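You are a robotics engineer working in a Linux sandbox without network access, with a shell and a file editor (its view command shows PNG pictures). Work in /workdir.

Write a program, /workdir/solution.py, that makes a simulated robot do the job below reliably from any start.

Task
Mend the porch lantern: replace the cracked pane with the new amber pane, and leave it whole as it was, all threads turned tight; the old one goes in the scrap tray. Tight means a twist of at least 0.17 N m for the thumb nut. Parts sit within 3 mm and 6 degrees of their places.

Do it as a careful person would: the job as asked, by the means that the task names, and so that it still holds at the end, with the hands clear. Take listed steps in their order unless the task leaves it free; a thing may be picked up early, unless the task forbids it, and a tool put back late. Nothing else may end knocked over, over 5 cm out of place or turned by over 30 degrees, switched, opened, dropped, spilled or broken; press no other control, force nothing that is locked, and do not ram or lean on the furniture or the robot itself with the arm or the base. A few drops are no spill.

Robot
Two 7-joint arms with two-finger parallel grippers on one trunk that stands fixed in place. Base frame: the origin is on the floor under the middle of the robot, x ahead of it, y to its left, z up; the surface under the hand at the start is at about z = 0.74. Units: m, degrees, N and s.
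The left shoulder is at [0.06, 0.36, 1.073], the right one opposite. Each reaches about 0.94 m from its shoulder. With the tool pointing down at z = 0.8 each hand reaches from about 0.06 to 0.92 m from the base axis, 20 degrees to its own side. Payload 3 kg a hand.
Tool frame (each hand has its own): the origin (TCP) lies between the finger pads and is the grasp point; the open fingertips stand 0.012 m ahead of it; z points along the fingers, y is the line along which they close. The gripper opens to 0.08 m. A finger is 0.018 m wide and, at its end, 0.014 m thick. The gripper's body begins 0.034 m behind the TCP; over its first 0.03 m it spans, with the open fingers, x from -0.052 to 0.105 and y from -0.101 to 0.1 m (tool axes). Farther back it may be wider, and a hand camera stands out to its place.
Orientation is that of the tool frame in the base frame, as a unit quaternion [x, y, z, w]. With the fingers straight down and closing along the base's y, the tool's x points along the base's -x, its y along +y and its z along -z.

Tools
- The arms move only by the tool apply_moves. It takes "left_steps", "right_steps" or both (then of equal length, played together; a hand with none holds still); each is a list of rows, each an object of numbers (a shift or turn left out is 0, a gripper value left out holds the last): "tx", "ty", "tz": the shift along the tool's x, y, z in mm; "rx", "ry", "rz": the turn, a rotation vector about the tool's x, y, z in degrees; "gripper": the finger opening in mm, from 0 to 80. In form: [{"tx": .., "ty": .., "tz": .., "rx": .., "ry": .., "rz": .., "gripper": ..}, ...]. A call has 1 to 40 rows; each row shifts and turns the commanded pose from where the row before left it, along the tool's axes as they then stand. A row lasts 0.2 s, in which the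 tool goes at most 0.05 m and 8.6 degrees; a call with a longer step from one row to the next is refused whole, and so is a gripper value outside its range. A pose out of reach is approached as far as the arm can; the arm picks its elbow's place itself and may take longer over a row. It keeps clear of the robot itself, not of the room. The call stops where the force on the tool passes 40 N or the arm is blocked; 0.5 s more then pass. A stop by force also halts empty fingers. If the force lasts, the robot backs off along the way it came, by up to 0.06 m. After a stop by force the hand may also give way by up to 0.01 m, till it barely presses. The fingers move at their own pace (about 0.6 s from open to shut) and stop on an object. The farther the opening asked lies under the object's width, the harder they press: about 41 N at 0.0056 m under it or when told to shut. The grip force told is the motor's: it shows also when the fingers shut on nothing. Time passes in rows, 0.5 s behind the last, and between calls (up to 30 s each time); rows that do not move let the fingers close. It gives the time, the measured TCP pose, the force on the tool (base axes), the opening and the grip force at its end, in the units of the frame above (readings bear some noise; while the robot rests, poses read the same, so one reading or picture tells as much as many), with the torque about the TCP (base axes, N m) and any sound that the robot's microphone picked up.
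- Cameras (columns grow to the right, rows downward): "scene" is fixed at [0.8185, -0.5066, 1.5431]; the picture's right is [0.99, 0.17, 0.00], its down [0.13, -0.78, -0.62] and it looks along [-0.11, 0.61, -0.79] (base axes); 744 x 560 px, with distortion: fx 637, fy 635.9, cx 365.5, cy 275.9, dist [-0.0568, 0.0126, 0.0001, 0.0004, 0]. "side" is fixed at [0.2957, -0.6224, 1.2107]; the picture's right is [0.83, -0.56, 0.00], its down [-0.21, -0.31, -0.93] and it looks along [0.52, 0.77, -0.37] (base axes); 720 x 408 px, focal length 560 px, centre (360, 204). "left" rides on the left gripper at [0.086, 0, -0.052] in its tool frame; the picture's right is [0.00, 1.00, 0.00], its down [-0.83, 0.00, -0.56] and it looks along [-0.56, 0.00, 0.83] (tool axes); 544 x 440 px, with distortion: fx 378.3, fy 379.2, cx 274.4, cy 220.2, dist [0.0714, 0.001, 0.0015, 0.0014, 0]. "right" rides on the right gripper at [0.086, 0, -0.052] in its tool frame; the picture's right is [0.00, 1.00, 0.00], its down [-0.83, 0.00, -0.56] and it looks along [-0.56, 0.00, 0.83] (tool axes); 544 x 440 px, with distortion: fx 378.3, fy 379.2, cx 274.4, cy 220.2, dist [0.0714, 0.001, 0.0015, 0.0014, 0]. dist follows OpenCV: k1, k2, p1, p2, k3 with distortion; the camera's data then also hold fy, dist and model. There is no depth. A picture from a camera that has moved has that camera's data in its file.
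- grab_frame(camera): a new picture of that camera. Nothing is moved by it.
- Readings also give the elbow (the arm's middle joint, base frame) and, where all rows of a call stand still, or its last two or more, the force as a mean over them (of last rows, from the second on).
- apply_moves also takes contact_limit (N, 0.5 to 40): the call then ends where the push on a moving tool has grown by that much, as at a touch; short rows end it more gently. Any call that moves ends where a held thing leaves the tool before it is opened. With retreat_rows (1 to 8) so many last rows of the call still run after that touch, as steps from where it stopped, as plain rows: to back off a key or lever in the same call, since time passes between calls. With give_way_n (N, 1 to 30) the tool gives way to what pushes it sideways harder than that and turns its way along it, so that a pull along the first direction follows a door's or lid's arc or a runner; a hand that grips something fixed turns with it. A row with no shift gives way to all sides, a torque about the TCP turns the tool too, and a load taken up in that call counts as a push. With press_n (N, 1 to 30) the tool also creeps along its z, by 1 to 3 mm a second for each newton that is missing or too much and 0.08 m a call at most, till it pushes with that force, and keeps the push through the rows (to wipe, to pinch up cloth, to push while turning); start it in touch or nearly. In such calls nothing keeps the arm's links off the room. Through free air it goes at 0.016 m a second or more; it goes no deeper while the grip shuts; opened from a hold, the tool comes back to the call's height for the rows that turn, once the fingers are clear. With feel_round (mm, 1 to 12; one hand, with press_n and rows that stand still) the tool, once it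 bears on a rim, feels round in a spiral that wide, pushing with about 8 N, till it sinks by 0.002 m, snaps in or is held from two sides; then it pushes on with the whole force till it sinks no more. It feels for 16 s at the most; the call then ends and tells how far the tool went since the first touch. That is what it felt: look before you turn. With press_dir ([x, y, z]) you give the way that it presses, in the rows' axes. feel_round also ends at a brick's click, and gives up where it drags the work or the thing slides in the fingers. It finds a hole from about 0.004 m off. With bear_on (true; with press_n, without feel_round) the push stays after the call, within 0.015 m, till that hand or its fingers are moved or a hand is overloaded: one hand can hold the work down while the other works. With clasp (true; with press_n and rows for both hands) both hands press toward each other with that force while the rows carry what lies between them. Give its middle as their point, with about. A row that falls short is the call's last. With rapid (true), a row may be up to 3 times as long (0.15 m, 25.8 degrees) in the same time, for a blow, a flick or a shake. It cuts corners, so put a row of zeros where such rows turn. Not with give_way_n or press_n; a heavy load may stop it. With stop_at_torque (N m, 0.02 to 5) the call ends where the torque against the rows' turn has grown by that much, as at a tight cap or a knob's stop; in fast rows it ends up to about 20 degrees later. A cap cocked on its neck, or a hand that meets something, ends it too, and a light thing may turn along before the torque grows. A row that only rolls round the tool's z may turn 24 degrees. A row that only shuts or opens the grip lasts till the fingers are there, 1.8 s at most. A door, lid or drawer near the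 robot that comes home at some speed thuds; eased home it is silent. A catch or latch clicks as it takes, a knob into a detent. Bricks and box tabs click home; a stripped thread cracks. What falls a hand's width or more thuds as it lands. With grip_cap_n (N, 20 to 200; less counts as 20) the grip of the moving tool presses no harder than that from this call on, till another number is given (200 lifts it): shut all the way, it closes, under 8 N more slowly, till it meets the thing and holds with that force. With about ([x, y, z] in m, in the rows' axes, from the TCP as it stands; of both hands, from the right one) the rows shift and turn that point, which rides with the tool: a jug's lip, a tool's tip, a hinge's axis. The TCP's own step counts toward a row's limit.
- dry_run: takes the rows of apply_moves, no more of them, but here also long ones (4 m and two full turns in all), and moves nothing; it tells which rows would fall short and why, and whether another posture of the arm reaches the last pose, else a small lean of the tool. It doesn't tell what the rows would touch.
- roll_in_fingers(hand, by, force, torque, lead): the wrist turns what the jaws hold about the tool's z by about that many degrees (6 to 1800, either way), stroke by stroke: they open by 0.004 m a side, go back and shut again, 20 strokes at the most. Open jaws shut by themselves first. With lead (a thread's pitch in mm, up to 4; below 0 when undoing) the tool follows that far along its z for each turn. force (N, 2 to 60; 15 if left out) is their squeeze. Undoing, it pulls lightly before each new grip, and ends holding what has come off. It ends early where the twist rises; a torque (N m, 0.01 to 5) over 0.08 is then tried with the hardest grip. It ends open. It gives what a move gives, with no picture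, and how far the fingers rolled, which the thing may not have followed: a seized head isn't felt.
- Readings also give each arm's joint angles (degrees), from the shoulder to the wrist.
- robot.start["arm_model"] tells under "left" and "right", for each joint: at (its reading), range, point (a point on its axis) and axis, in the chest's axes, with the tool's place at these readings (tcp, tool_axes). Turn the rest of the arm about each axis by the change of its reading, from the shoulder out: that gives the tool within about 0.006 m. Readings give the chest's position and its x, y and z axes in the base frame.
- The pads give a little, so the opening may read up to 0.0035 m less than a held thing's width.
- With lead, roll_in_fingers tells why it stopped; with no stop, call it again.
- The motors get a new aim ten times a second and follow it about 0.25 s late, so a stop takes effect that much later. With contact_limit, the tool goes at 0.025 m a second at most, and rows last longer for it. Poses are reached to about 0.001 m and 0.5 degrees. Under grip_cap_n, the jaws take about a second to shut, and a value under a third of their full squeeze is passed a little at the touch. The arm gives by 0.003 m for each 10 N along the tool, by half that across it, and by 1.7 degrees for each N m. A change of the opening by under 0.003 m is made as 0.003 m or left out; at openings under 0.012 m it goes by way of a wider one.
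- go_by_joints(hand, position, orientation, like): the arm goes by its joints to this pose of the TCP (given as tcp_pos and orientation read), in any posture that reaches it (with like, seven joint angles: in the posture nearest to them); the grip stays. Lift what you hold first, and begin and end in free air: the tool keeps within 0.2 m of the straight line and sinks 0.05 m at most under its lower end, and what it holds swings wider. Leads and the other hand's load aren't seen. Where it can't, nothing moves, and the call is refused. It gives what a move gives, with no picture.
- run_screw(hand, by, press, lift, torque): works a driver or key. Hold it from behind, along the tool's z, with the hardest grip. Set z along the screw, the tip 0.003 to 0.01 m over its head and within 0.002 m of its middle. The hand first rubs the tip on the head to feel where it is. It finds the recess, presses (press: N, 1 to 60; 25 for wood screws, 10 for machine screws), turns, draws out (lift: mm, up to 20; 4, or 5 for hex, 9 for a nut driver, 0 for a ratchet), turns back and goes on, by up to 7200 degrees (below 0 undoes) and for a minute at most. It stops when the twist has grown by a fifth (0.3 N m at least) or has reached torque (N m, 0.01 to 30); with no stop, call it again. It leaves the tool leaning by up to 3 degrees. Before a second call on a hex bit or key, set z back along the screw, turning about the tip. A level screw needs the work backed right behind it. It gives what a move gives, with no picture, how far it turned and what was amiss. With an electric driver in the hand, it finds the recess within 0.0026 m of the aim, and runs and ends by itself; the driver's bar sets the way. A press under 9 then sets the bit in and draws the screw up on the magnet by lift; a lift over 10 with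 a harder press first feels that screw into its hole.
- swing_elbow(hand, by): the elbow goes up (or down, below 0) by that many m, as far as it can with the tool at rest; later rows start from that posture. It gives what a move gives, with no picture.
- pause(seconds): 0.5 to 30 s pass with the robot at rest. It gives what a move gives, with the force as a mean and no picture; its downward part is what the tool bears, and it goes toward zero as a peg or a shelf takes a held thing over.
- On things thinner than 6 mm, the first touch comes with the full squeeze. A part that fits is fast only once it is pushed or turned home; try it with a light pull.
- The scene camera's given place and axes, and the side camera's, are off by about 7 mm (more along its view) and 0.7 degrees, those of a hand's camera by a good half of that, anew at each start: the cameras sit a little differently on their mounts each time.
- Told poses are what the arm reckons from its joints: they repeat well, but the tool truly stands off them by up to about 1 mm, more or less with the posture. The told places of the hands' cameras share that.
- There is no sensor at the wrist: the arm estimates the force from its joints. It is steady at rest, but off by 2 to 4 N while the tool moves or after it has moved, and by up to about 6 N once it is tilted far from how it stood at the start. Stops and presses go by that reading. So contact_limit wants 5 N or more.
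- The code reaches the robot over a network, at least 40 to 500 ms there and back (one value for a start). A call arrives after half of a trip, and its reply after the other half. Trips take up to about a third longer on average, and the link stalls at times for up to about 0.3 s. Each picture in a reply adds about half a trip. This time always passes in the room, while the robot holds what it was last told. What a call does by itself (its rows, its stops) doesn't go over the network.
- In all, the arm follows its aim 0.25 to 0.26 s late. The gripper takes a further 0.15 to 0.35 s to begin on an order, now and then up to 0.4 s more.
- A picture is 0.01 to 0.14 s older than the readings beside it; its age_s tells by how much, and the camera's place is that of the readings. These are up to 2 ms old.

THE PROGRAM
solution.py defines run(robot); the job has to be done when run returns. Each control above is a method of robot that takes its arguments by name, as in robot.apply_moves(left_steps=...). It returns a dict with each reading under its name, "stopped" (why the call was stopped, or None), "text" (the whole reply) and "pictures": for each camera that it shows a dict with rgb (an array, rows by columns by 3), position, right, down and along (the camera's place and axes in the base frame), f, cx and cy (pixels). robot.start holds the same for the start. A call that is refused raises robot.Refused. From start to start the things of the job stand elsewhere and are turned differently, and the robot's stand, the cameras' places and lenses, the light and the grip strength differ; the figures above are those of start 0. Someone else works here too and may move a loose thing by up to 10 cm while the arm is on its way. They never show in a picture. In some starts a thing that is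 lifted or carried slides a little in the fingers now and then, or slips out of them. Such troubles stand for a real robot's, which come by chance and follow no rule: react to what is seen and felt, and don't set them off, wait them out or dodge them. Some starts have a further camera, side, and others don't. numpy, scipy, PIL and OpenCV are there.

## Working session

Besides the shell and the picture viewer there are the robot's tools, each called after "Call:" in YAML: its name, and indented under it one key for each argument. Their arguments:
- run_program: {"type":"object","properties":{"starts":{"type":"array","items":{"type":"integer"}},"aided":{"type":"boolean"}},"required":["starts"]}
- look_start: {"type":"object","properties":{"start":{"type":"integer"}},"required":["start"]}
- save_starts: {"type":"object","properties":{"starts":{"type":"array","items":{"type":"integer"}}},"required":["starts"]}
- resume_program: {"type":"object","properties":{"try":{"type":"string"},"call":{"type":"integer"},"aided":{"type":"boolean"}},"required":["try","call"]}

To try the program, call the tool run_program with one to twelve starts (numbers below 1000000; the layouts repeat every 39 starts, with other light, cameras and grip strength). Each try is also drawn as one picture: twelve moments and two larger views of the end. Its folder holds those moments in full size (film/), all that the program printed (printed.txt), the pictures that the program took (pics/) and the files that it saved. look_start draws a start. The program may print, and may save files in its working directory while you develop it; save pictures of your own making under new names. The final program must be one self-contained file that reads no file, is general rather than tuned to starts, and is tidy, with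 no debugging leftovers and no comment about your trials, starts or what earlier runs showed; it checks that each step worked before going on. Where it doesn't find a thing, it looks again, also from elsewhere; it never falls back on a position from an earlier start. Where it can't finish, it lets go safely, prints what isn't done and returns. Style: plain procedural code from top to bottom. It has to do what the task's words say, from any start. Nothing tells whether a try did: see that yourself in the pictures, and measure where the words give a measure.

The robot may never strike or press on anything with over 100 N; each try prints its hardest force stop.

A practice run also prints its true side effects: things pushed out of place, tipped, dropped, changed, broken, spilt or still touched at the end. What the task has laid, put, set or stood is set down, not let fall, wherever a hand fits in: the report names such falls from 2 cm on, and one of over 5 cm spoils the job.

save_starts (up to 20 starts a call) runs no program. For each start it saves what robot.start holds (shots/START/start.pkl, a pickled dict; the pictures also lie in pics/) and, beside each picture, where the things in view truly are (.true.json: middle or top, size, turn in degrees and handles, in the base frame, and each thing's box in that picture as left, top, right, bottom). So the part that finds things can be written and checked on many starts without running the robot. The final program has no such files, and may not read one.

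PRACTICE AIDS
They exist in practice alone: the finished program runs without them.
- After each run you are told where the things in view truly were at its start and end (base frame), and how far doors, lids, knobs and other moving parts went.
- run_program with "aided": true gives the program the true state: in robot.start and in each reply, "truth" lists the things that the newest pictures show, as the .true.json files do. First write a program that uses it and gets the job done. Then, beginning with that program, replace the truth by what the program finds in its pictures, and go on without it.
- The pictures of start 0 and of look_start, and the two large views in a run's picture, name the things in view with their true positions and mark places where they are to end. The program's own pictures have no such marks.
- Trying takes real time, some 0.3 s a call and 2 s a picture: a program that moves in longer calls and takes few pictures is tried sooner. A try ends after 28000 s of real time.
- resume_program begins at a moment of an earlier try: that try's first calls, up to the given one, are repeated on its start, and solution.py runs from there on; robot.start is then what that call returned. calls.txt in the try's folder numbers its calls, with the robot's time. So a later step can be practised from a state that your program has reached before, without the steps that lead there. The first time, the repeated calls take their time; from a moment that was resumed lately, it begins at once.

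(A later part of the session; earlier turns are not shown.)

```bash
mkdir -p /workdir/src && cd /workdir && cat > src/motion.py <<'E'
import cv2
import numpy as np
from scipy.optimize import least_squares
from scipy.spatial.transform import Rotation

TABLE = 0.74
POST_TOP, ROOF_TOP, STUD_TOP, NUT_TOP = TABLE + 0.138, TABLE + 0.142, TABLE + 0.151, TABLE + 0.156
SEAT = TABLE + 0.018
PANE_W, PANE_H, PANE_T = 0.083, 0.119, 0.003
SIDE = 0.046
UP = np.array([0.0, 0.0, 1.0])
SHOULDER = {"left": np.array([0.06, 0.36]), "right": np.array([0.06, -0.36])}
REST = {"left": (0.42, 0.42, 1.12), "right": (0.42, -0.40, 1.12)}

state = {}


class Failed(Exception):
    pass


def wrap(angle, near=0.0, period=360.0):
    return (angle - near + period / 2) % period - period / 2 + near


def turn(axis, degrees):
    return Rotation.from_euler(axis, degrees, degrees=True).as_matrix()


def rotation(vector):
    return Rotation.from_rotvec(vector, degrees=True).as_matrix()


def heading(yaw):
    return turn("z", yaw)[:, 0]


def at(xy, z):
    return np.array([xy[0], xy[1], z])


def pointing_down(yaw, lean=(0, 0, 0)):
    return turn("z", yaw) @ np.diag([-1.0, 1.0, -1.0]) @ rotation(lean)


def reading(hand, name):
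    return state["now"][hand + "_" + name]


def tool(hand):
    position = np.array(reading(hand, "tcp_pos"), float)
    axes = Rotation.from_quat(reading(hand, "orientation")).as_matrix()
    yaw = wrap(np.degrees(np.arctan2(-axes[0, 1], axes[1, 1])), reading(hand, "joint angles")[6])
    lean = Rotation.from_matrix(pointing_down(yaw).T @ axes).as_rotvec(degrees=True)
    return position, yaw, lean


def play(hand, rows, **options):
    rows = [{key: float(value) for key, value in row.items()} for row in rows]
    for first in range(0, len(rows), 40):
        state["now"] = state["robot"].apply_moves(**{hand + "_steps": rows[first:first + 40]}, **options)
        if state["now"]["stopped"]:
            return True
    return False


def move(hand, position, yaw=None, lean=(0, 0, 0), step=0.04, opening=None, **options):
    start, yaw0, lean0 = tool(hand)
    shift = np.asarray(position) - start
    swing = 0.0 if yaw is None else yaw - yaw0
    tip = np.asarray(lean) - lean0
    count = int(max(np.linalg.norm(shift) / step, np.hypot(swing, np.linalg.norm(tip)) / 7.5)) + 1
    rows, axes = [], pointing_down(yaw0, lean0)
    for part in np.arange(1, count + 1) / count:
        goal = pointing_down(yaw0 + part * swing, lean0 + part * tip)
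        values = [*axes.T @ shift * 1000 / count, *Rotation.from_matrix(axes.T @ goal).as_rotvec(degrees=True)]
        rows.append(dict(zip(("tx", "ty", "tz", "rx", "ry", "rz"), values)))
        axes = goal
    if opening is not None:
        rows[0]["gripper"] = opening
    return play(hand, rows, **options)


def settle(hand, position, yaw, lean=(0, 0, 0), **options):
    for attempt in range(3):
        if move(hand, position, yaw, lean, **options):
            raise Failed(f"the {hand} hand met something on its way")
        here, yaw_now, lean_now = tool(hand)
        miss = np.linalg.norm(here - position)
        if miss < 0.0004 and np.linalg.norm([yaw_now - yaw, *(lean_now - lean)]) < 0.25:
            break
    state.setdefault('miss',[]).append((attempt,round(miss*1000,1)))
    return miss < 0.003


def shift(hand, by, step=0.02, **options):
    count = int(np.linalg.norm(by) / step) + 1
    values = pointing_down(*tool(hand)[1:]).T @ np.asarray(by) * 1000 / count
    return play(hand, [dict(zip(("tx", "ty", "tz"), values))] * count, **options)


def spin(hand, degrees, rate=24.0, **options):
    count = int(np.ceil(abs(degrees) / rate))
    return play(hand, [{"rz": -degrees / count}] * count, **options)


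def grip(hand, opening):
    play(hand, [{"gripper": opening}])
    return reading(hand, "gripper_width")
E
cat > dev/aid1.py <<'E'

import pickle
def snap(c,name):
    r=state['robot'].grab_frame(camera=c); state['n']=state.get('n',0)+1
    pickle.dump({**state['now'],**r},open(f"{state['n']:03d}_{name}.pkl",'wb'))
    return r
def truth(r,name): return [t for t in r.get('truth',[]) if t['name']==name and 'centre' in t]
def near(r,name,p):
    ts=truth(r,name)
    return min(ts,key=lambda t:np.linalg.norm(np.array(t['centre'])[:len(p)]-p)) if ts else None
def say(tag,h,*ts):
    p,y,l=tool(h)
    print(f"{tag} t{state['now']['clock']:.0f} p{np.round(p,4).tolist()} y{y:.0f} Fz{reading(h,'wrist_force')[2]} w{reading(h,'gripper_width')}",*[f"| {t['name'].split()[-1]} d{np.round((np.array(t['centre'])-p)*1000,1).tolist()} y{t['yaw']:.0f} t{t['tilt']}" if t else '| none' for t in ts], [l for l in state['now']['text'].split('\n') if 'sound' in l] or '')
def view(h,xy,z,yaw,height,name,angle=28,opening=None):
    p=at(xy,z+height-0.052)-heading(yaw)*(height*np.tan(np.radians(angle))-0.086)
    move(h,p,yaw,opening=opening); return snap(h,name)
def rise(h,z): shift(h,(0,0,z-tool(h)[0][2]),step=0.03)
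def carry_lantern(h,L,W):
    r=view(h,L,ROOF_TOP,0,0.17,'lantern',opening=64); t=truth(r,'lantern roof')[0]; L=np.array(t['centre'])
    settle(h,at(L,0.95),0); move(h,at(L,0.916),contact_limit=10); grip(h,0)
    shift(h,(0,0,0.008),step=0.004); say('lifted',h,near(snap(h,'carry'),'lantern roof',L))
    move(h,at(W,0.922),0,step=0.02); say('carried',h,near(snap(h,'carry'),'lantern roof',L))
    shift(h,(0,0,-0.007),step=0.003); grip(h,64); rise(h,1.0)
    return L
def nut_off(h,N,park):
    r=view(h,N,NUT_TOP,-90,0.12,'nut',opening=34); N=np.array(near(r,'thumb nut',N)['centre'])
    settle(h,at(N,0.915),-200); z=0.9005
    move(h,at(N,z),-200,contact_limit=10)
    for k in range(11):
        w=grip(h,0)
        if k==0:
            shift(h,(0,0,-0.006),step=0.003); spin(h,48,rate=6); shift(h,(0,0,0.006)); spin(h,216)
        else: spin(h,264)
        if k==10: break
        grip(h,34); spin(h,-264); z=min(z+0.00073,0.9065); move(h,at(N,z),-200)
    shift(h,(0,0,0.016),step=0.004); say('nut up',h,near(snap(h,'nutheld'),'thumb nut',N))
    rise(h,0.95); move(h,at(park,0.95),0,step=0.03); move(h,at(park,0.78),0,step=0.03); say('nut over',h,near(snap(h,'nutheld'),'thumb nut',park))
    move(h,at(park,0.748),0,contact_limit=8); say('nut down',h); grip(h,40); rise(h,0.98)
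def run(robot):
    state['robot']=robot; state['now']=robot.start
    move('right',(0.52,-0.28,1.15),0); snap('right','survey')
    move('left',(0.55,0.12,1.15),0); r=snap('left','survey'); L=np.array(truth(r,'lantern roof')[0]['centre'])
    move('left',(0.42,0.42,1.2),-90); snap('left','floor'); snap('scene','scene')
    W=np.array([L[0]-0.22,np.clip(L[1]-0.03,-0.05,0.05)])
    c=min(SHOULDER,key=lambda h:np.linalg.norm(SHOULDER[h]-L[:2]))
    move('right',REST['right'],0)
    for y in (-50,0,50): view(c,L,ROOF_TOP,y,0.22,'cal',angle=32)
    L=carry_lantern(c,L,W)
    move('left',REST['left'],0)
    for y in (-30,30,90,140): view('right',W,ROOF_TOP,y,0.2,'cal')
    move('right',REST['right'],0)
    h='left'
    for y in (30,-30,-90,-150): r=view(h,W,ROOF_TOP,y,0.2,'cal')
    parks=[W+(-0.08,0.19),W+(-0.14,0.19)]; roofpark=W+(-0.08,0.36)
    nuts=[np.array(t['centre']) for t in truth(r,'thumb nut')]
    for N,P in zip(nuts,parks): nut_off(h,N,P)
    r=view(h,W,ROOF_TOP,0,0.17,'roof',opening=64); R=np.array(truth(r,'lantern roof')[0]['centre'])
    settle(h,at(R,0.95),0); move(h,at(R,0.916),contact_limit=10); grip(h,0)
    shift(h,(0,0,0.02),step=0.005); say('roof up',h,near(snap(h,'roofheld'),'lantern roof',R))
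    rise(h,0.96); move(h,at(roofpark,0.96),0,step=0.03); move(h,at(roofpark,0.81),0,step=0.03); say('roof over',h,near(snap(h,'roofheld'),'lantern roof',R))
    move(h,at(roofpark,0.77),0,contact_limit=8); say('roof down',h); grip(h,64); rise(h,1.0); move(h,REST[h],0)
    h='right'
    r=view(h,(L[0]+0.03,L[1]-0.22),0.765,0,0.3,'tray',angle=30); T=np.array(truth(r,'scrap tray')[0]['centre']); ty=wrap(truth(r,'scrap tray')[0]['yaw']+90,0,180)
    view(h,W,POST_TOP,0,0.2,'open')
    r=view(h,W-(SIDE,0),POST_TOP,90,0.15,'old',opening=24); t=truth(r,'cracked pane')[0]; P=np.array(t['centre']); y=wrap(t['yaw'],90,180)
    settle(h,at(P,0.90),y); move(h,at(P,0.860),y,contact_limit=10); grip(h,0); say('old gripped',h,near(snap(h,'oldheld'),'cracked pane',P))
    s=shift(h,(0,0,0.145),step=0.008); r=snap(h,'oldheld'); say('old out',h,near(r,'cracked pane',P),near(r,'lantern frame',P))
    lean=np.array([15.,0,0]); d=heading(ty); yaw=ty+90
    if (pointing_down(yaw,lean)[:,2]@d)<0: lean=-lean
    ax=pointing_down(yaw,lean)[:,2]; foot=at(T,0.744)+d*0.068
    move(h,at(foot-0.102*ax,1.0),yaw,step=0.03); r=snap(h,'oldheld'); t=near(r,'cracked pane',P); say('old over',h,t,near(r,'scrap tray',P))
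    ext=tool(h)[0][2]-t['foot_top_z'][0]
    settle(h,foot-ext*ax+0.03*UP,yaw,lean,step=0.03); snap(h,'oldheld')
    move(h,foot-ext*ax-0.005*UP,yaw,lean,contact_limit=8); say('old touch',h)
    p=tool(h)[0]; n=d*np.cos(np.radians(15))+UP*np.sin(np.radians(15))
    def top(phi): return foot+PANE_H*(-d*np.sin(np.radians(phi))+UP*np.cos(np.radians(phi)))
    grip(h,70); say('old open',h,near(snap(h,'lay'),'cracked pane',P))
    for phi in (40,50,60,70,78):
        move(h,top(phi)+0.035*n+0.006*ax,yaw,lean,step=0.006); r=snap(h,'lay'); say(f'lay {phi}',h,near(r,'cracked pane',P))
    shift(h,-d*0.008,step=0.002); say('off',h,near(snap(h,'lay'),'cracked pane',P)); rise(h,0.95)
    r=view(h,T,0.765,0,0.25,'traydone'); say('laid',h,near(r,'cracked pane',P),near(r,'scrap tray',P)); move(h,REST[h],0)
    h='left'
    r=view(h,(L[0],L[1]+0.16),0.8,0,0.35,'stand',angle=30,opening=30); t=[t for t in truth(r,'amber pane') if t['centre'][2]<0.812][0]; P=np.array(t['centre']); y=wrap(t['yaw'],0,180)
    r=view(h,P,0.867,y,0.14,'new',angle=34); t=near(r,'amber pane',P); P=np.array(t['centre']); y=wrap(t['yaw'],0,180)
    lean=np.array([-3.,0,0]); up=-pointing_down(y,lean)[:,2]
    ok=settle(h,P+up*0.08,y,lean); snap(h,'new'); move(h,P+up*0.0425,y,lean,contact_limit=10); grip(h,0); say(f'new gripped {ok}',h,near(snap(h,'newheld'),'amber pane',P))
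    shift(h,up*0.04,step=0.008); r=snap(h,'newheld'); say('new up',h,near(r,'amber pane',P),near(r,'pane stand',P))
    move(h,at(P-(0.03,0,0),1.02),y,step=0.03); move(h,at(W-(0.12,0),1.02),-90,step=0.03); r=snap(h,'newheld'); t=near(r,'amber pane',tool(h)[0]); say('new over',h,t)
    ext=tool(h)[0][2]-t['foot_top_z'][0]
    move(h,at(W-(SIDE,0),0.90+ext),-90); r=snap(h,'slot'); F=truth(r,'lantern frame')[0]; fy=F['yaw']; S=np.array(F['centre'])+SIDE*heading(fy-90)
    t=near(r,'amber pane',tool(h)[0]); off=np.array(t['centre'])-tool(h)[0]; say('slot',h,t,F)
    for dx,dy in ((0,0),(1,0),(-1,0),(0,1),(0,-1),(1,1),(-1,1),(1,-1),(-1,-1)):
        G=S-off+np.array([dx,dy,0])*0.0008
        settle(h,at(G,0.895+ext),fy); snap(h,'slot')
        s=move(h,at(G,0.86+ext),fy,contact_limit=8); say(f'try {dx} {dy} {s}',h)
        if not s: break
    snap(h,'in'); s=shift(h,(0,0,SEAT-0.86-0.002),contact_limit=10); r=snap(h,'in'); say(f'in {s}',h,near(r,'amber pane',tool(h)[0]),near(r,'lantern frame',P))
    grip(h,24); rise(h,0.98); r=view(h,W,POST_TOP,0,0.2,'glazed',opening=64)
    r=view(h,roofpark,TABLE,0,0.17,'roofpark'); t=truth(r,'lantern roof')[0]; R=np.array(t['centre']); y=wrap(t['yaw'],0,180)+90 if abs(wrap(t['yaw'],0,180))>45 and t['yaw']<0 else 0
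    settle(h,at(R,0.812),y); move(h,at(R,0.778),y,contact_limit=10); grip(h,0); rise(h,0.96); say('roof held',h,near(snap(h,'roofheld'),'lantern roof',R))
    move(h,at(W,0.96),0,step=0.03); r=snap(h,'roofheld'); t=truth(r,'lantern roof')[0]; F=(truth(r,'lantern frame') or [F])[0]; say('roof over',h,t,F)
    off=np.array(t['centre'])-tool(h)[0]; y=F['yaw']-t['yaw']
    for dx,dy in ((0,0),(1,0),(-1,0),(0,1),(0,-1)):
        G=np.array(F['centre'])-off+np.array([dx,dy,0])*0.0015
        settle(h,at(G,0.935),y); snap(h,'roofon')
        s=move(h,at(G,0.905),y,contact_limit=8); say(f'roof try {dx} {dy}',h,near(snap(h,'roofon'),'lantern roof',R))
        if tool(h)[0][2]+off[2]<0.909: break
    grip(h,64); rise(h,0.98)
    for k,P in enumerate(parks):
        r=view(h,W,ROOF_TOP,0,0.17,'studs',opening=44); F=truth(r,'lantern roof')[0]; say('roof',h,F)
        S=np.array(F['centre'])+turn('z',F['yaw'])@np.array([SIDE,SIDE,0])*(1,-1)[k]
        view(h,S,STUD_TOP,0,0.11,'stud'); rise(h,0.98); move(h,at(P,0.98),0)
        r=view(h,P,TABLE+0.014,0,0.12,'nutpark'); N=np.array(near(r,'thumb nut',P)['centre'])
        settle(h,at(N,0.775),-90); move(h,at(N,0.758),-90,contact_limit=10); grip(h,0); grip(h,34); spin(h,90); settle(h,at(N,0.758),0); grip(h,0)
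        rise(h,0.95); r=snap(h,'nutheld'); t=near(r,'thumb nut',tool(h)[0]); say('nut held',h,t)
        move(h,at(S,0.95),0,step=0.03); settle(h,at(S,0.915),60); snap(h,'nutover')
        move(h,at(S,0.90),60,contact_limit=8); say('nut on stud',h,near(snap(h,'nuton'),'thumb nut',S))
        z=tool(h)[0][2]
        for j in range(14):
            shift(h,(0,0,-0.003)); s=spin(h,-264,rate=12 if j==0 else 24,stop_at_torque=0.2); r=snap(h,'screw'); say(f'stroke {s}',h,near(r,'thumb nut',S))
            grip(h,34); z=max(z-0.00073,0.9015); p,y,_=tool(h); move(h,at(S,z),y); spin(h,60-y); move(h,at(S,z),60); grip(h,0)
            if s: break
        for j in range(2):
            shift(h,(0,0,-0.009),step=0.005); s=spin(h,-90,rate=3,stop_at_torque=0.3); r=snap(h,'tight'); say(f'tight {s}',h,near(r,'thumb nut',S),near(r,'lantern roof',S))
            grip(h,34); move(h,at(S,z),60); grip(h,0) if j==0 else 0
        rise(h,0.98)
    if c!='left': move('left',REST['left'],0)
    carry_lantern(c,W,L); r=view(c,L,ROOF_TOP,0,0.22,'end'); move(c,REST[c],0)
    print(state['miss'], state['now']['clock'])
E
cat src/motion.py dev/aid1.py > solution.py
```

```text
(no output)
```

Call:
run_program:
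  starts: [1]
  aided: true

```text
start 1: the program ran to its end; ended at 762 s after 485 calls; force stops 1, the hardest at 40 N; side effects: none; picture: runs/012_start1/film.png
truly, at the start (base frame, m): amber pane middle [0.634, 0.169, 0.807], turned -22.0 degrees; amber pane middle [0.678, -0.001, 0.817], turned 0.0 degrees; amber pane middle [0.724, 0.045, 0.817], turned 90.0 degrees; amber pane middle [0.678, 0.091, 0.817], turned -180.0 degrees; lantern roof middle [0.678, 0.045, 0.905], turned -90.0 degrees; thumb nut middle [0.632, 0.091, 0.889], turned -90.0 degrees; thumb nut middle [0.724, -0.001, 0.889], turned -90.0 degrees; cracked pane middle [0.632, 0.045, 0.817], turned -90.0 degrees; scrap tray top [0.708, -0.19, 0.744], turned -90.0 degrees; aluminum fence middle [0.698, 0.417, 0.766], turned 0.0 degrees; pine blank middle [0.698, 0.333, 0.749], turned 0.0 degrees; stop peg middle [0.658, 0.468, 0.767], turned -90.0 degrees; pane stand middle [0.635, 0.172, 0.755], turned -22.0 degrees; peg holder middle [0.698, 0.44, 0.75], turned -90.0 degrees; stop peg middle [0.738, 0.468, 0.767], turned -90.0 degrees; scrap tray middle [0.708, -0.19, 0.752], turned -90.0 degrees
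truly, at the end (base frame, m): amber pane middle [0.694, 0.051, 0.879], turned -71.0 degrees; amber pane middle [0.692, 0.002, 0.817], turned 19.0 degrees; lantern roof middle [0.678, 0.046, 0.908], turned -71.0 degrees; thumb nut middle [0.379, 0.205, 0.747], turned -113.0 degrees; thumb nut middle [0.62, 0.074, 0.892], turned 180.0 degrees; cracked pane middle [0.634, 0.031, 0.817], turned -72.0 degrees; scrap tray top [0.708, -0.19, 0.744], turned -90.0 degrees; star knob middle [0.57, 0.545, 0.752], turned 90.0 degrees; stop peg middle [0.658, 0.468, 0.767], turned -90.0 degrees; aluminum fence middle [0.698, 0.417, 0.766], turned 0.0 degrees
065, 0.9188] y9 Fz-0.8 w0.033 | roof d[-0.4, 0.5, -10.8] y-81 t0 
roof t540 p[0.4535, 0.0144, 1.0003] y-0 Fz-1.9 w0.0439 | roof d[-0.5, -7.4, -92.3] y-81 t0 
nut held t567 p[0.3763, 0.2043, 0.8417] y-0 Fz-2.2 w0.0 | nut d[2.7, 0.7, -94.7] y-113 t0 
nut on stud t577 p[0.5051, -0.0314, 0.9006] y60 Fz3.3 w0.0 | nut d[-126.1, 236.4, -153.6] y-113 t0 
stroke True t580 p[0.5044, -0.0332, 0.9003] y56 Fz-1.1 w0.0 | nut d[-125.4, 238.2, -153.3] y-113 t0 
tight True t593 p[0.5043, -0.0354, 0.9002] y52 Fz-1.2 w0.0 | nut d[-125.3, 240.4, -153.2] y-113 t0 | roof d[-40.3, 26.4, 7.8] y-77 t0 
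tight True t601 p[0.5064, -0.0319, 0.9006] y50 Fz0.3 w0.0046 | nut d[-127.4, 236.9, -153.6] y-113 t0 | roof d[-55.4, 34.9, 7.4] y-79 t0 
roof t608 p[0.4538, 0.0138, 0.9992] y0 Fz-1.1 w0.0436 | roof d[-2.8, -10.8, -91.2] y-79 t0 
nut held t635 p[0.3171, 0.2044, 0.9495] y-0 Fz-2.0 w0.0215 | nut d[0.9, -0.4, -10.5] y-112 t0 
nut on stud t645 p[0.3972, 0.0397, 0.9056] y60 Fz-0.1 w0.0215 | nut d[-0.2, 0.3, -10.6] y-52 t0 
stroke False t653 p[0.3975, 0.0394, 0.9047] y-204 Fz3.7 w0.0215 | nut d[-0.5, 0.6, -10.7] y44 t0 
stroke False t667 p[0.3968, 0.0398, 0.9042] y-205 Fz3.7 w0.0215 | nut d[0.2, -0.8, -11.2] y135 t0 
stroke False t680 p[0.3965, 0.0397, 0.9032] y-204 Fz3.4 w0.0221 | nut d[0.5, 0.3, -10.2] y-130 t0 
stroke False t693 p[0.3973, 0.0393, 0.9024] y-205 Fz3.2 w0.0228 | nut d[-0.3, 0.7, -10.4] y-34 t0 
stroke True t705 p[0.3977, 0.0401, 0.9024] y-10 Fz-0.9 w0.0231 | nut d[3.3, -0.1, -10.4] y-103 t0 
tight False t722 p[0.3979, 0.04, 0.9008] y-30 Fz13.7 w0.0215 | nut d[2.1, -1.0, -8.8] y173 t0 | roof d[57.1, -37.0, 7.2] y-78 t0 
tight True t732 p[0.3962, 0.0387, 0.897] y56 Fz2.4 w0.0 | nut d[10.8, 17.3, -5.0] y179 t0 | roof d[68.8, -11.7, 11.0] y-72 t0 
lifted t749 p[0.4651, 0.0278, 0.9229] y-0 Fz-7.6 w0.0327 | roof d[-0.1, 0.2, -8.9] y-71 t1 
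carried t752 p[0.6777, 0.045, 0.9222] y0 Fz-4.7 w0.0327 | roof d[0.3, 0.0, -8.2] y-71 t1 
[(2, np.float64(0.9)), (2, np.float64(1.3)), (2, np.float64(0.7)), (2, np.float64(0.8)), (2, np.float64(310.4)), (2, np.float64(212.7)), (2, np.float64(0.5)), (2, np.float64(0.9)), (2, np.float64(0.5)), (2, np.float64(1.0)), (2, np.float64(0.3)), (2, np.float64(1.0)), (2, np.float64(0.9)), (2, np.float64(0.9)), (2, np.float64(0.5)), (2, np.float64(0.4)), (2, np.float64(1.1)), (2, np.float64(0.9)), (2, np.float64(0.2)), (2, np.float64(0.9)), (2, np.float64(0.8)), (2, np.float64(1.4)), (1, np.float64(0.3)), (2, np.float64(0.3)), (2, np.float64(0.7))] 762.3
```

```bash
cd /workdir; cat runs/012_start1/printed.txt | cut -c1-260 | head -50
```

```text
lifted t31 p[0.6781, 0.0451, 0.9215] y-0 Fz-8.8 w0.033 | roof d[-0.1, -0.1, -8.5] y-90 t0 
carried t35 p[0.4587, 0.0145, 0.9236] y-0 Fz-7.7 w0.033 | roof d[0.3, 0.5, -11.6] y-90 t0 
nut up t197 p[0.4141, 0.0603, 0.9225] y65 Fz-3.0 w0.0215 | nut d[-0.1, -0.3, -11.5] y-46 t0 
nut over t204 p[0.3778, 0.2058, 0.7806] y-0 Fz-2.4 w0.0215 | nut d[-0.8, 0.2, -11.6] y-110 t0 
nut down t206 p[0.3773, 0.2053, 0.7584] y-0 Fz0.2 w0.0215 
nut up t333 p[0.5066, -0.0312, 0.9226] y64 Fz-2.7 w0.0215 | nut d[0.4, 0.2, -12.6] y-46 t0 
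nut over t341 p[0.3176, 0.205, 0.7798] y-0 Fz0.4 w0.0215 | nut d[0.4, 0.0, -11.8] y-111 t1 
nut down t344 p[0.3182, 0.2042, 0.7587] y-0 Fz0.7 w0.0215 
roof up t360 p[0.4525, 0.0064, 0.9359] y0 Fz-5.6 w0.0327 | roof d[0.5, 0.6, -10.9] y-81 t0 
roof over t368 p[0.3781, 0.3741, 0.8103] y0 Fz-3.9 w0.0327 | roof d[0.9, -0.1, -11.3] y-81 t1 
roof down t371 p[0.3789, 0.3754, 0.7785] y-0 Fz-2.8 w0.0327 
old gripped t390 p[0.4344, -0.2448, 1.0878] y-75 Fz-0.8 w0.0 | pane d[-26.4, 244.8, -270.8] y-81 t0 
old out t395 p[0.4334, -0.2448, 1.2326] y-75 Fz-0.8 w0.0 | pane d[-25.4, 244.8, -415.6] y-81 t0 | none 
old over t397 p[0.4506, -0.2412, 1.22] y-66 Fz-1.7 w0.0 | pane d[-42.6, 241.2, -403.0] y-81 t0 | none 
old touch t402 p[0.4495, -0.2397, 1.2223] y-65 Fz-2.2 w0.0 
old open t404 p[0.4498, -0.2391, 1.222] y-65 Fz-0.6 w0.07 | pane d[-41.8, 239.1, -405.0] y-81 t0 
lay 40 t408 p[0.4484, -0.2385, 1.2208] y-65 Fz-1.7 w0.07 | pane d[-40.4, 238.5, -403.8] y-81 t0 
lay 50 t411 p[0.4461, -0.238, 1.2197] y-64 Fz-1.4 w0.07 | pane d[-38.1, 238.0, -402.7] y-81 t0 
lay 60 t415 p[0.445, -0.2375, 1.2189] y-64 Fz-2.1 w0.07 | pane d[-37.0, 237.5, -401.9] y-81 t0 
lay 70 t418 p[0.4425, -0.2366, 1.217] y-63 Fz-1.2 w0.07 | pane d[-34.5, 236.6, -400.0] y-81 t0 
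lay 78 t422 p[0.4412, -0.2363, 1.2157] y-62 Fz-2.2 w0.07 | pane d[-33.2, 236.3, -398.7] y-81 t0 
off t424 p[0.4331, -0.2364, 1.2155] y-62 Fz-2.2 w0.07 | pane d[-25.1, 236.4, -398.5] y-81 t0 
laid t427 p[0.4326, -0.2353, 1.2025] y-62 Fz-0.4 w0.07 | pane d[-24.6, 235.3, -385.5] y-81 t0 | none 
new gripped True t441 p[0.633, 0.1675, 0.8493] y-22 Fz1.3 w0.0026 | pane d[1.0, 1.5, -42.3] y-22 t3 
new up t444 p[0.6322, 0.1651, 0.8892] y-22 Fz-1.9 w0.0026 | pane d[0.8, 1.9, -42.2] y-22 t3 | stand d[2.8, 5.9, -134.2] y-22 t0 
new over t449 p[0.3383, 0.013, 1.0196] y-90 Fz-2.2 w0.0026 | pane d[0.7, 0.0, -41.6] y-89 t0 
slot t451 p[0.4132, 0.0155, 1.0019] y-90 Fz0.0 w0.0026 | pane d[-0.2, -0.5, -41.9] y-90 t0 | frame d[39.8, -8.5, -186.9] y-81 t0 
try 0 0 True t457 p[0.4082, 0.0002, 0.9783] y-81 Fz0.1 w0.0026 
try 1 0 True t463 p[0.4088, 0.0003, 0.9783] y-81 Fz1.5 w0.0026 
try -1 0 True t469 p[0.4063, 0.0003, 0.9794] y-81 Fz0.5 w0.0026 
try 0 1 True t474 p[0.4083, 0.0016, 0.9792] y-81 Fz0.8 w0.0026 
try 0 -1 True t480 p[0.4074, -0.0001, 0.9784] y-81 Fz-0.9 w0.0026 
try 1 1 True t485 p[0.4085, 0.0019, 0.9793] y-81 Fz-1.4 w0.0026 
try -1 1 True t491 p[0.4068, 0.0011, 0.9792] y-81 Fz-1.3 w0.0026 
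try 1 -1 True t497 p[0.409, -0.0006, 0.9784] y-81 Fz0.3 w0.0026 
try -1 -1 True t502 p[0.4072, -0.0004, 0.9792] y-81 Fz0.0 w0.0026 
in True t504 p[0.4074, -0.0003, 0.9781] y-81 Fz1.9 w0.0026 | pane d[-0.4, -0.7, -42.1] y-81 t0 | frame d[45.6, 7.3, -163.1] y-81 t0 
roof held t526 p[0.3787, 0.3759, 0.9594] y9 Fz-3.3 w0.033 | roof d[-0.7, 0.1, -10.4] y-81 t0 
roof over t530 p[0.4572, 0.0139, 0.96] y-0 Fz-3.5 w0.033 | roof d[-0.2, 0.1, -11.0] y-90 t0 | frame d[-4.2, -6.9, -145.0] y-81 t0 
roof try 0 0 t536 p[0.4534, 0.0065, 0.9188] y9 Fz-0.8 w0.033 | roof d[-0.4, 0.5, -10.8] y-81 t0 
roof t540 p[0.4535, 0.0144, 1.0003] y-0 Fz-1.9 w0.0439 | roof d[-0.5, -7.4, -92.3] y-81 t0 
nut held t567 p[0.3763, 0.2043, 0.8417] y-0 Fz-2.2 w0.0 | nut d[2.7, 0.7, -94.7] y-113 t0 
nut on stud t577 p[0.5051, -0.0314, 0.9006] y60 Fz3.3 w0.0 | nut d[-126.1, 236.4, -153.6] y-113 t0 
stroke True t580 p[0.5044, -0.0332, 0.9003] y56 Fz-1.1 w0.0 | nut d[-125.4, 238.2, -153.3] y-113 t0 
tight True t593 p[0.5043, -0.0354, 0.9002] y52 Fz-1.2 w0.0 | nut d[-125.3, 240.4, -153.2] y-113 t0 | roof d[-40.3, 26.4, 7.8] y-77 t0 
tight True t601 p[0.5064, -0.0319, 0.9006] y50 Fz0.3 w0.0046 | nut d[-127.4, 236.9, -153.6] y-113 t0 | roof d[-55.4, 34.9, 7.4] y-79 t0 
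roof t608 p[0.4538, 0.0138, 0.9992] y0 Fz-1.1 w0.0436 | roof d[-2.8, -10.8, -91.2] y-79 t0 
nut held t635 p[0.3171, 0.2044, 0.9495] y-0 Fz-2.0 w0.0215 | nut d[0.9, -0.4, -10.5] y-112 t0 
nut on stud t645 p[0.3972, 0.0397, 0.9056] y60 Fz-0.1 w0.0215 | nut d[-0.2, 0.3, -10.6] y-52 t0 
stroke False t653 p[0.3975, 0.0394, 0.9047] y-204 Fz3.7 w0.0215 | nut d[-0.5, 0.6, -10.7] y44 t0 
```

View /workdir/runs/012_start1/film.png

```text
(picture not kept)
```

```bash
cd /workdir; python - <<'E'
import pickle,glob,numpy as np
for f in sorted(glob.glob('runs/012_start1/*.pkl')):
    d=pickle.load(open(f,'rb')); h=list(d['pictures'])[0]
    if h=='scene': continue
    n=int(f.split('/')[-1][:3])
    if n<32 or h=='left' and n%3==0: print(f[16:],h,d.get('clock'),d[h+'_tcp_pos'],d[h+'_joint angles'],d[h+'_elbow'])
d=pickle.load(open('shots/1/start.pkl','rb'))
for h in ('left','right'): print(d['arm_model'][h]['range'])
E
```

```text
001_survey.pkl right 1.3 [0.5199, -0.2802, 1.1495] [7.0, -16.6, 2.5, 125.0, 0.9, 71.8, 9.1] [0.0479, -0.358, 1.399]
002_survey.pkl left 3.9 [0.5497, 0.1201, 1.15] [13.6, -3.0, 12.3, 110.2, 0.5, 72.7, 25.9] [0.1181, 0.3281, 1.393]
003_floor.pkl left 7.9 [0.4213, 0.4203, 1.1987] [14.2, -37.1, -17.9, 132.9, -10.2, 83.0, -89.4] [-0.0581, 0.4161, 1.3718]
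005_cal.pkl left 13.6 [0.6443, 0.0834, 1.0495] [24.5, 18.4, 1.0, 97.0, -0.6, 65.0, -24.4] [0.221, 0.2852, 1.3469]
006_cal.pkl left 16.4 [0.6263, 0.0462, 1.0506] [31.5, 18.0, -2.8, 97.6, 1.0, 64.0, 28.4] [0.2119, 0.2719, 1.3479]
007_cal.pkl left 19.1 [0.6447, 0.0048, 1.0496] [37.6, 25.4, -7.7, 86.7, 3.3, 68.2, 79.6] [0.2332, 0.2411, 1.3229]
008_lantern.pkl left 21.9 [0.674, 0.0458, 0.9997] [29.8, 28.6, -3.3, 88.9, 1.7, 62.6, 25.6] [0.2558, 0.2529, 1.311]
009_carry.pkl left 31.3 [0.6781, 0.0451, 0.9215] [29.5, 34.5, -3.0, 91.5, 1.9, 54.3, 25.7] [0.2771, 0.242, 1.287]
010_carry.pkl left 35.1 [0.4587, 0.0145, 0.9236] [39.3, 8.9, 1.6, 131.2, -0.5, 40.1, 41.1] [0.159, 0.276, 1.372]
011_cal.pkl right 46.9 [0.4399, 0.0252, 1.0295] [12.3, 1.5, 33.3, 123.4, -1.3, 55.2, 76.2] [0.126, -0.2989, 1.3873]
012_cal.pkl right 49.9 [0.4404, 0.0045, 1.0309] [11.7, -1.3, 31.9, 126.2, 1.3, 54.7, 12.6] [0.113, -0.305, 1.391]
013_cal.pkl right 52.8 [0.4582, -0.005, 1.0299] [11.5, 0.3, 30.3, 124.5, -0.2, 55.6, -47.9] [0.1229, -0.3049, 1.3891]
014_cal.pkl right 55.6 [0.4733, 0.0015, 1.0296] [11.1, 3.1, 30.5, 121.6, -2.2, 55.7, -97.1] [0.1381, -0.3019, 1.3849]
015_cal.pkl left 65.7 [0.4405, 0.0074, 1.0294] [32.9, -2.2, 9.8, 127.6, 0.6, 54.7, 72.5] [0.1101, 0.311, 1.392]
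016_cal.pkl left 69.6 [0.44, 0.0238, 1.0294] [33.2, -4.0, 8.2, 129.7, 0.9, 54.5, 10.8] [0.103, 0.318, 1.394]
017_cal.pkl left 72.6 [0.4581, 0.0353, 1.0305] [33.3, -3.1, 5.9, 128.6, 0.2, 54.6, -51.2] [0.109, 0.3171, 1.393]
018_cal.pkl left 75.7 [0.475, 0.0255, 1.0294] [33.3, 0.1, 5.6, 124.9, -0.1, 54.9, -110.8] [0.1241, 0.308, 1.389]
019_nut.pkl left 78.7 [0.4138, 0.0378, 0.9639] [33.5, -3.0, 8.8, 139.5, 0.8, 43.3, -47.9] [0.1071, 0.314, 1.3931]
020_nutheld.pkl left 197.3 [0.4141, 0.0603, 0.9225] [22.0, -0.3, 18.4, 143.7, -0.5, 36.6, 105.2] [0.1221, 0.3069, 1.389]
021_nutheld.pkl left 203.6 [0.3778, 0.2058, 0.7806] [23.7, 12.7, 1.7, 162.2, -1.2, 5.4, 26.4] [0.1959, 0.2981, 1.3631]
022_nut.pkl left 213.5 [0.5071, -0.054, 0.9641] [35.5, 17.4, 7.7, 112.1, -2.7, 50.8, -45.2] [0.194, 0.251, 1.35]
023_nutheld.pkl left 333.0 [0.5066, -0.0312, 0.9226] [59.2, 19.5, -18.7, 117.0, 8.9, 44.9, 99.5] [0.174, 0.219, 1.345]
024_nutheld.pkl left 341.0 [0.3176, 0.205, 0.7798] [51.1, 10.7, -7.3, 167.6, 48.2, 2.2, -4.4] [0.1561, 0.2581, 1.368]
025_roof.pkl left 350.6 [0.4547, 0.0151, 1.001] [70.8, 1.0, -29.7, 128.4, 0.7, 50.8, 40.8] [0.1239, 0.3002, 1.388]
026_roofheld.pkl left 360.4 [0.4525, 0.0064, 0.9359] [73.7, 9.1, -31.8, 130.5, 6.9, 42.2, 37.3] [0.1349, 0.2579, 1.374]
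027_roofheld.pkl left 368.3 [0.3781, 0.3741, 0.8103] [60.3, 4.9, -55.2, 168.6, 26.8, 9.5, -21.4] [0.1559, 0.3288, 1.3839]
028_tray.pkl right 379.9 [0.4381, -0.256, 1.0895] [114.8, -98.6, -53.9, 136.1, -68.3, 120.7, -208.6] [0.2541, -0.6221, 1.0739]
029_open.pkl right 381.6 [0.4376, -0.2506, 1.0885] [115.3, -98.4, -54.2, 136.2, -68.4, 120.4, -209.0] [0.2571, -0.62, 1.075]
030_old.pkl right 383.8 [0.4366, -0.2495, 1.0884] [116.1, -98.7, -54.0, 135.8, -68.2, 121.2, -208.8] [0.261, -0.6181, 1.073]
031_oldheld.pkl right 390.0 [0.4344, -0.2448, 1.0878] [116.6, -98.3, -54.2, 136.1, -68.2, 121.0, -209.0] [0.263, -0.6158, 1.0752]
045_new.pkl left 437.1 [0.6326, 0.1652, 0.8874] [54.9, 29.2, -37.2, 114.7, 21.1, 43.2, -16.6] [0.222, 0.2151, 1.3168]
048_newheld.pkl left 449.3 [0.3383, 0.013, 1.0196] [80.3, -15.8, -28.5, 142.0, -9.4, 52.4, -31.1] [0.0959, 0.3819, 1.3969]
051_slot.pkl left 460.6 [0.409, 0.0003, 0.9964] [77.4, -2.8, -31.4, 133.2, -1.9, 49.3, -33.9] [0.114, 0.316, 1.3919]
054_slot.pkl left 477.3 [0.4075, 0.0005, 0.9966] [75.2, -3.0, -29.2, 133.5, -1.5, 49.2, -33.7] [0.113, 0.3169, 1.392]
057_slot.pkl left 494.3 [0.4089, -0.0009, 0.9965] [73.2, -2.8, -27.1, 133.5, -1.8, 48.6, -34.0] [0.113, 0.3161, 1.3919]
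060_in.pkl left 504.3 [0.4074, -0.0003, 0.9781] [71.9, -1.0, -25.9, 134.6, -0.3, 46.2, -35.1] [0.1151, 0.3061, 1.3901]
063_roofheld.pkl left 525.5 [0.3787, 0.3759, 0.9594] [35.7, -40.9, -44.4, 165.8, -35.5, 51.6, 32.1] [-0.0378, 0.502, 1.35]
066_roofon.pkl left 535.9 [0.4534, 0.0065, 0.9188] [74.6, 11.4, -32.5, 131.0, 9.3, 39.8, 44.3] [0.1368, 0.246, 1.369]
069_nutpark.pkl left 548.5 [0.4011, 0.2063, 0.8233] [65.6, 6.5, -37.6, 160.1, 15.2, 15.2, 13.5] [0.147, 0.2889, 1.3801]
072_nuton.pkl left 577.0 [0.5051, -0.0314, 0.9006] [84.7, 28.8, -45.4, 116.6, 28.5, 46.1, 82.5] [0.137, 0.163, 1.322]
075_tight.pkl left 601.1 [0.5064, -0.0319, 0.9006] [80.9, 27.2, -41.3, 116.7, 25.6, 45.1, 74.0] [0.1451, 0.172, 1.3259]
078_nutpark.pkl left 615.9 [0.3408, 0.2068, 0.822] [90.2, -1.8, -64.0, 169.7, -8.0, 11.4, 34.4] [0.134, 0.3329, 1.3901]
081_nuton.pkl left 644.9 [0.3972, 0.0397, 0.9056] [90.4, 3.3, -46.5, 143.9, 4.8, 34.0, 100.1] [0.1191, 0.2848, 1.3851]
084_screw.pkl left 680.3 [0.3965, 0.0397, 0.9032] [38.7, 2.5, 4.9, 144.1, -0.6, 33.5, -160.4] [0.131, 0.2948, 1.3851]
087_tight.pkl left 721.8 [0.3979, 0.04, 0.9008] [30.3, 2.9, 13.0, 144.3, -1.1, 32.3, 13.7] [0.134, 0.2951, 1.385]
090_carry.pkl left 748.7 [0.4651, 0.0278, 0.9229] [32.3, 8.3, 7.1, 132.4, -1.5, 39.0, 40.1] [0.1618, 0.2841, 1.3741]
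[[-164.0, 164.0], [-99.0, 99.0], [-164.0, 164.0], [6.0, 174.0], [-164.0, 164.0], [-33.0, 179.0], [-209.0, 119.0]]
[[-164.0, 164.0], [-99.0, 99.0], [-164.0, 164.0], [6.0, 174.0], [-164.0, 164.0], [-33.0, 179.0], [-209.0, 119.0]]
```

```bash
cd /workdir; python - <<'E'
s=open('src/motion.py').read()
s=s.replace('''    yaw = wrap(np.degrees(np.arctan2(-axes[0, 1], axes[1, 1])), reading(hand, "joint angles")[6])
''','''    wrist = reading(hand, "joint angles")[6] * (1 if hand == "left" else -1)
    yaw = wrap(np.degrees(np.arctan2(-axes[0, 1], axes[1, 1])), wrist)
''')
open('src/motion.py','w').write(s)
E
cat > dev/e9.py <<'E'

def run(robot):
    state['robot']=robot; state['now']=robot.start
    h='left'; move('right',REST['right'],0)
    P=np.array([0.41,0.02,1.0])
    def show(tag):
        p,y,l=tool(h); print(tag,np.round((p-P)*1000,1),round(y+90,2),np.round(l,2),reading(h,'wrist_force'))
    move(h,P,-90); show('go')
    for i in range(3): state['now']=robot.pause(seconds=1); show('pause')
    for ax in (0,1):
        for sg in (1,)*5+(-1,)*8+(1,)*3:
            d=np.zeros(3); d[ax]=sg*0.0003; shift(h,d); show(f'{ax} {sg}')
    for i in range(4): shift(h,(0,0,-0.004)); show('down')
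    for i in range(2): shift(h,(0,0,0.008)); show('up')
    shift(h,(0,0,-0.016),contact_limit=8); show('down cl')
    shift(h,(0,0,0.016)); show('up')
    shift(h,(0,0,-0.016),contact_limit=8); show('down cl')
    for i in range(6): move(h,P,-90); show('corr')
    for i in range(4): play(h,[{}]*3); show('still')
E
cat src/motion.py dev/e9.py > solution.py; grep -n "" runs/012_start1/calls.txt | sed -n 345,372p | tr '\n' ';'
```

```text
345:345 543.0 s grab_frame;346:346 544.4 s apply_moves;347:347 546.9 s apply_moves;348:348 548.5 s apply_moves;349:349 548.9 s grab_frame;350:350 552.5 s apply_moves;351:351 553.6 s apply_moves;352:352 554.6 s apply_moves;353:353 556.1 s apply_moves;354:354 557.6 s apply_moves;355:355 559.0 s apply_moves;356:356 560.7 s apply_moves;357:357 561.7 s apply_moves;358:358 562.8 s apply_moves;359:359 563.8 s apply_moves;360:360 565.3 s apply_moves;361:361 566.9 s apply_moves;362:362 567.2 s grab_frame;363:363 570.3 s apply_moves;364:364 572.9 s apply_moves;365:365 574.0 s apply_moves;366:366 575.0 s apply_moves;367:367 575.3 s grab_frame;368:368 577.0 s apply_moves;369:369 577.3 s grab_frame;370:370 578.5 s apply_moves;371:371 579.7 s apply_moves;372:372 580.1 s grab_frame;
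```

Call:
run_program:
  starts: [2]
  aided: true

```text
start 2: the program ran to its end; ended at 51 s after 56 calls; force stops 0; side effects: none; picture: runs/013_start2/film.png
truly, at the start (base frame, m): amber pane middle [0.672, 0.105, 0.807], turned 5.0 degrees; amber pane middle [0.778, -0.101, 0.817], turned 0.0 degrees; amber pane middle [0.778, -0.009, 0.817], turned -180.0 degrees; lantern roof middle [0.778, -0.055, 0.905], turned -90.0 degrees; thumb nut middle [0.732, -0.009, 0.889], turned -90.0 degrees; thumb nut middle [0.824, -0.101, 0.889], turned -90.0 degrees; cracked pane middle [0.732, -0.055, 0.817], turned -90.0 degrees; scrap tray top [0.808, -0.29, 0.744], turned -90.0 degrees; pane stand middle [0.672, 0.108, 0.755], turned 5.0 degrees; scrap tray middle [0.808, -0.29, 0.752], turned -90.0 degrees
truly, at the end (base frame, m): amber pane middle [0.672, 0.105, 0.807], turned 5.0 degrees; amber pane middle [0.778, -0.101, 0.817], turned 0.0 degrees; amber pane middle [0.778, -0.009, 0.817], turned -180.0 degrees; lantern roof middle [0.778, -0.055, 0.905], turned -90.0 degrees; thumb nut middle [0.732, -0.009, 0.889], turned -90.0 degrees; thumb nut middle [0.824, -0.101, 0.889], turned -90.0 degrees; cracked pane middle [0.732, -0.055, 0.817], turned -90.0 degrees; scrap tray top [0.808, -0.29, 0.744], turned -90.0 degrees; pane stand middle [0.672, 0.108, 0.755], turned 5.0 degrees; lantern frame middle [0.778, -0.055, 0.815], turned -90.0 degrees
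 -0.  ] [-1.0, 1.3, 0.4]
0 1 [-1.4  0.4  0. ] 0.16 [-0.    0.16 -0.  ] [-1.1, 1.3, 0.4]
0 1 [-1.4  0.4  0. ] 0.16 [-0.    0.16 -0.  ] [-1.0, 1.3, 0.5]
0 1 [-0.3  0.2  0.2] 0.16 [-0.    0.16 -0.  ] [-1.2, 0.7, -1.2]
1 1 [-0.4  0.2  0.2] 0.16 [-0.    0.16 -0.  ] [-1.2, 0.6, -1.0]
1 1 [-0.4  0.2  0.2] 0.16 [-0.    0.16 -0.  ] [-1.3, 0.8, -1.1]
1 1 [-0.1  1.1  0. ] 0.16 [-0.    0.16 -0.  ] [-1.5, -0.6, -0.7]
1 1 [-0.1  1.   0.1] 0.16 [-0.    0.16 -0.  ] [-1.6, -0.6, -0.6]
1 1 [-1.2  1.6  0. ] 0.16 [-0.    0.16 -0.  ] [-1.6, -0.3, -0.2]
1 -1 [-0.7  1.5 -0.1] 0.16 [-0.    0.16 -0.  ] [-1.1, -0.6, 0.4]
1 -1 [-0.7  1.5 -0.1] 0.16 [-0.    0.16 -0.  ] [-1.0, -0.6, 0.6]
1 -1 [-0.8  0.2  0.1] 0.16 [-0.    0.16 -0.  ] [-1.2, 0.6, -0.4]
1 -1 [-0.8  0.3  0.1] 0.16 [-0.    0.16 -0.  ] [-1.2, 0.5, -0.4]
1 -1 [-0.8  0.3  0.1] 0.16 [-0.    0.16 -0.  ] [-1.2, 0.5, -0.2]
1 -1 [-0.8  0.3  0.1] 0.16 [-0.    0.16 -0.  ] [-1.3, 0.4, -0.4]
1 -1 [-1.1 -0.5 -0.2] 0.16 [-0.    0.16 -0.  ] [-1.4, 0.8, -0.3]
1 -1 [-1.  -0.4 -0.2] 0.16 [-0.    0.16 -0.  ] [-1.5, 0.9, -0.4]
1 1 [-1.  -0.4 -0.2] 0.16 [-0.    0.16 -0.  ] [-1.5, 0.7, -0.5]
1 1 [-1.  -0.4 -0.2] 0.16 [-0.    0.16 -0.  ] [-1.5, 1.0, -0.4]
1 1 [-0.7  0.4 -0.3] 0.16 [-0.    0.16 -0.  ] [-0.9, 0.0, -1.3]
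down [-0.8  0.5 -4. ] 0.16 [-0.    0.16 -0.  ] [-0.7, 0.4, 0.6]
down [-0.9  0.5 -7.5] 0.16 [-0.    0.16 -0.  ] [-0.7, 1.5, -0.3]
down [ -0.9   0.4 -11.9] 0.16 [-0.    0.16 -0.  ] [-0.8, 0.6, 1.4]
down [ -0.6   0.2 -16.2] 0.16 [-0.    0.16 -0.  ] [-0.8, 0.5, -0.4]
up [-0.8  0.1 -7.5] 0.16 [-0.    0.16 -0.  ] [-1.1, -0.4, -1.0]
up [-0.5  0.1 -0.1] 0.16 [-0.    0.16 -0.  ] [-1.5, 0.5, -0.5]
down cl [ -0.8   0.  -16. ] 0.16 [-0.    0.16 -0.  ] [-2.1, 0.8, 0.6]
up [-0.8  0.3  0.2] 0.16 [-0.    0.16 -0.  ] [-1.4, 0.8, -0.7]
down cl [ -0.9   0.2 -16.3] 0.16 [-0.    0.16 -0.  ] [0.3, 1.3, -0.4]
corr [-0.1 -0.2  0.7] 0.16 [-0.    0.16 -0.  ] [-1.7, 0.3, -0.2]
corr [ 0.2 -0.1 -0.6] -0.41 [ 0.08 -0.24 -0.  ] [-1.0, 1.0, -0.4]
corr [ 0.1 -0.1  0.4] 0.16 [-0.    0.16 -0.  ] [-0.4, 0.7, -1.0]
corr [ 0.1 -0.1  0.4] 0.16 [-0.    0.16 -0.  ] [-0.4, 0.8, -0.9]
corr [ 0.3 -0.1 -0.8] -0.41 [ 0.08 -0.24 -0.  ] [-1.4, 1.0, -0.3]
corr [-0.4  1.   0.3] 0.16 [-0.08  0.08 -0.  ] [-1.9, 0.7, -1.7]
still [-0.4  0.9  0.3] 0.16 [-0.08  0.08 -0.  ] [-2.0, 0.8, -1.8]
still [-0.4  0.9  0.3] 0.16 [-0.08  0.08 -0.  ] [-2.0, 0.8, -1.7]
still [-0.4  0.9  0.3] 0.16 [-0.08  0.08 -0.  ] [-1.9, 0.7, -1.6]
still [-0.4  0.9  0.4] 0.16 [-0.08  0.08 -0.  ] [-1.8, 0.7, -1.8]
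```

```bash
cd /workdir; cat runs/013_start2/printed.txt | head -24
```

```text
go [-0.6  0.  -0.1] -0.16 [-0.08  0.24 -0.  ] [-0.5, -0.1, 0.1]
pause [-0.4  0.1  0.2] 0.16 [-0.    0.16 -0.  ] [-0.1, 0.1, -0.3]
pause [-0.4  0.1  0.2] 0.16 [-0.    0.16 -0.  ] [-0.1, 0.3, -0.3]
pause [-0.4  0.1  0.2] 0.16 [-0.    0.16 -0.  ] [-0.1, 0.3, -0.3]
0 1 [-0.4  0.1  0.2] 0.16 [-0.    0.16 -0.  ] [0.0, 0.1, -0.4]
0 1 [-0.4  0.1  0.2] 0.16 [-0.    0.16 -0.  ] [-0.1, 0.2, -0.2]
0 1 [0.6 0.  0.1] 0.16 [-0.    0.16 -0.  ] [-0.9, 0.3, 0.5]
0 1 [0.6 0.  0.1] 0.16 [-0.    0.16 -0.  ] [-0.8, 0.3, 0.5]
0 1 [0.6 0.  0.1] 0.16 [-0.    0.16 -0.  ] [-0.7, 0.1, 0.5]
0 -1 [0.6 0.  0.1] 0.16 [-0.    0.16 -0.  ] [-0.9, 0.3, 0.4]
0 -1 [0.6 0.  0.1] 0.16 [-0.    0.16 -0.  ] [-1.0, 0.2, 0.5]
0 -1 [-0.4  0.1  0.2] 0.16 [-0.    0.16 -0.  ] [-1.0, 0.7, 0.4]
0 -1 [-0.4  0.1  0.3] 0.16 [-0.    0.16 -0.  ] [-1.3, 0.8, 0.2]
0 -1 [-0.4  0.1  0.3] 0.16 [-0.    0.16 -0.  ] [-1.4, 0.7, 0.3]
0 -1 [-0.4  0.1  0.3] 0.16 [-0.    0.16 -0.  ] [-1.4, 0.7, 0.1]
0 -1 [-1.5  0.4 -0.1] 0.16 [-0.    0.16 -0.  ] [-1.1, 1.1, 0.5]
0 -1 [-1.4  0.4  0. ] 0.16 [-0.    0.16 -0.  ] [-1.0, 1.3, 0.4]
0 1 [-1.4  0.4  0. ] 0.16 [-0.    0.16 -0.  ] [-1.1, 1.3, 0.4]
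0 1 [-1.4  0.4  0. ] 0.16 [-0.    0.16 -0.  ] [-1.0, 1.3, 0.5]
0 1 [-0.3  0.2  0.2] 0.16 [-0.    0.16 -0.  ] [-1.2, 0.7, -1.2]
1 1 [-0.4  0.2  0.2] 0.16 [-0.    0.16 -0.  ] [-1.2, 0.6, -1.0]
1 1 [-0.4  0.2  0.2] 0.16 [-0.    0.16 -0.  ] [-1.3, 0.8, -1.1]
1 1 [-0.1  1.1  0. ] 0.16 [-0.    0.16 -0.  ] [-1.5, -0.6, -0.7]
1 1 [-0.1  1.   0.1] 0.16 [-0.    0.16 -0.  ] [-1.6, -0.6, -0.6]
```

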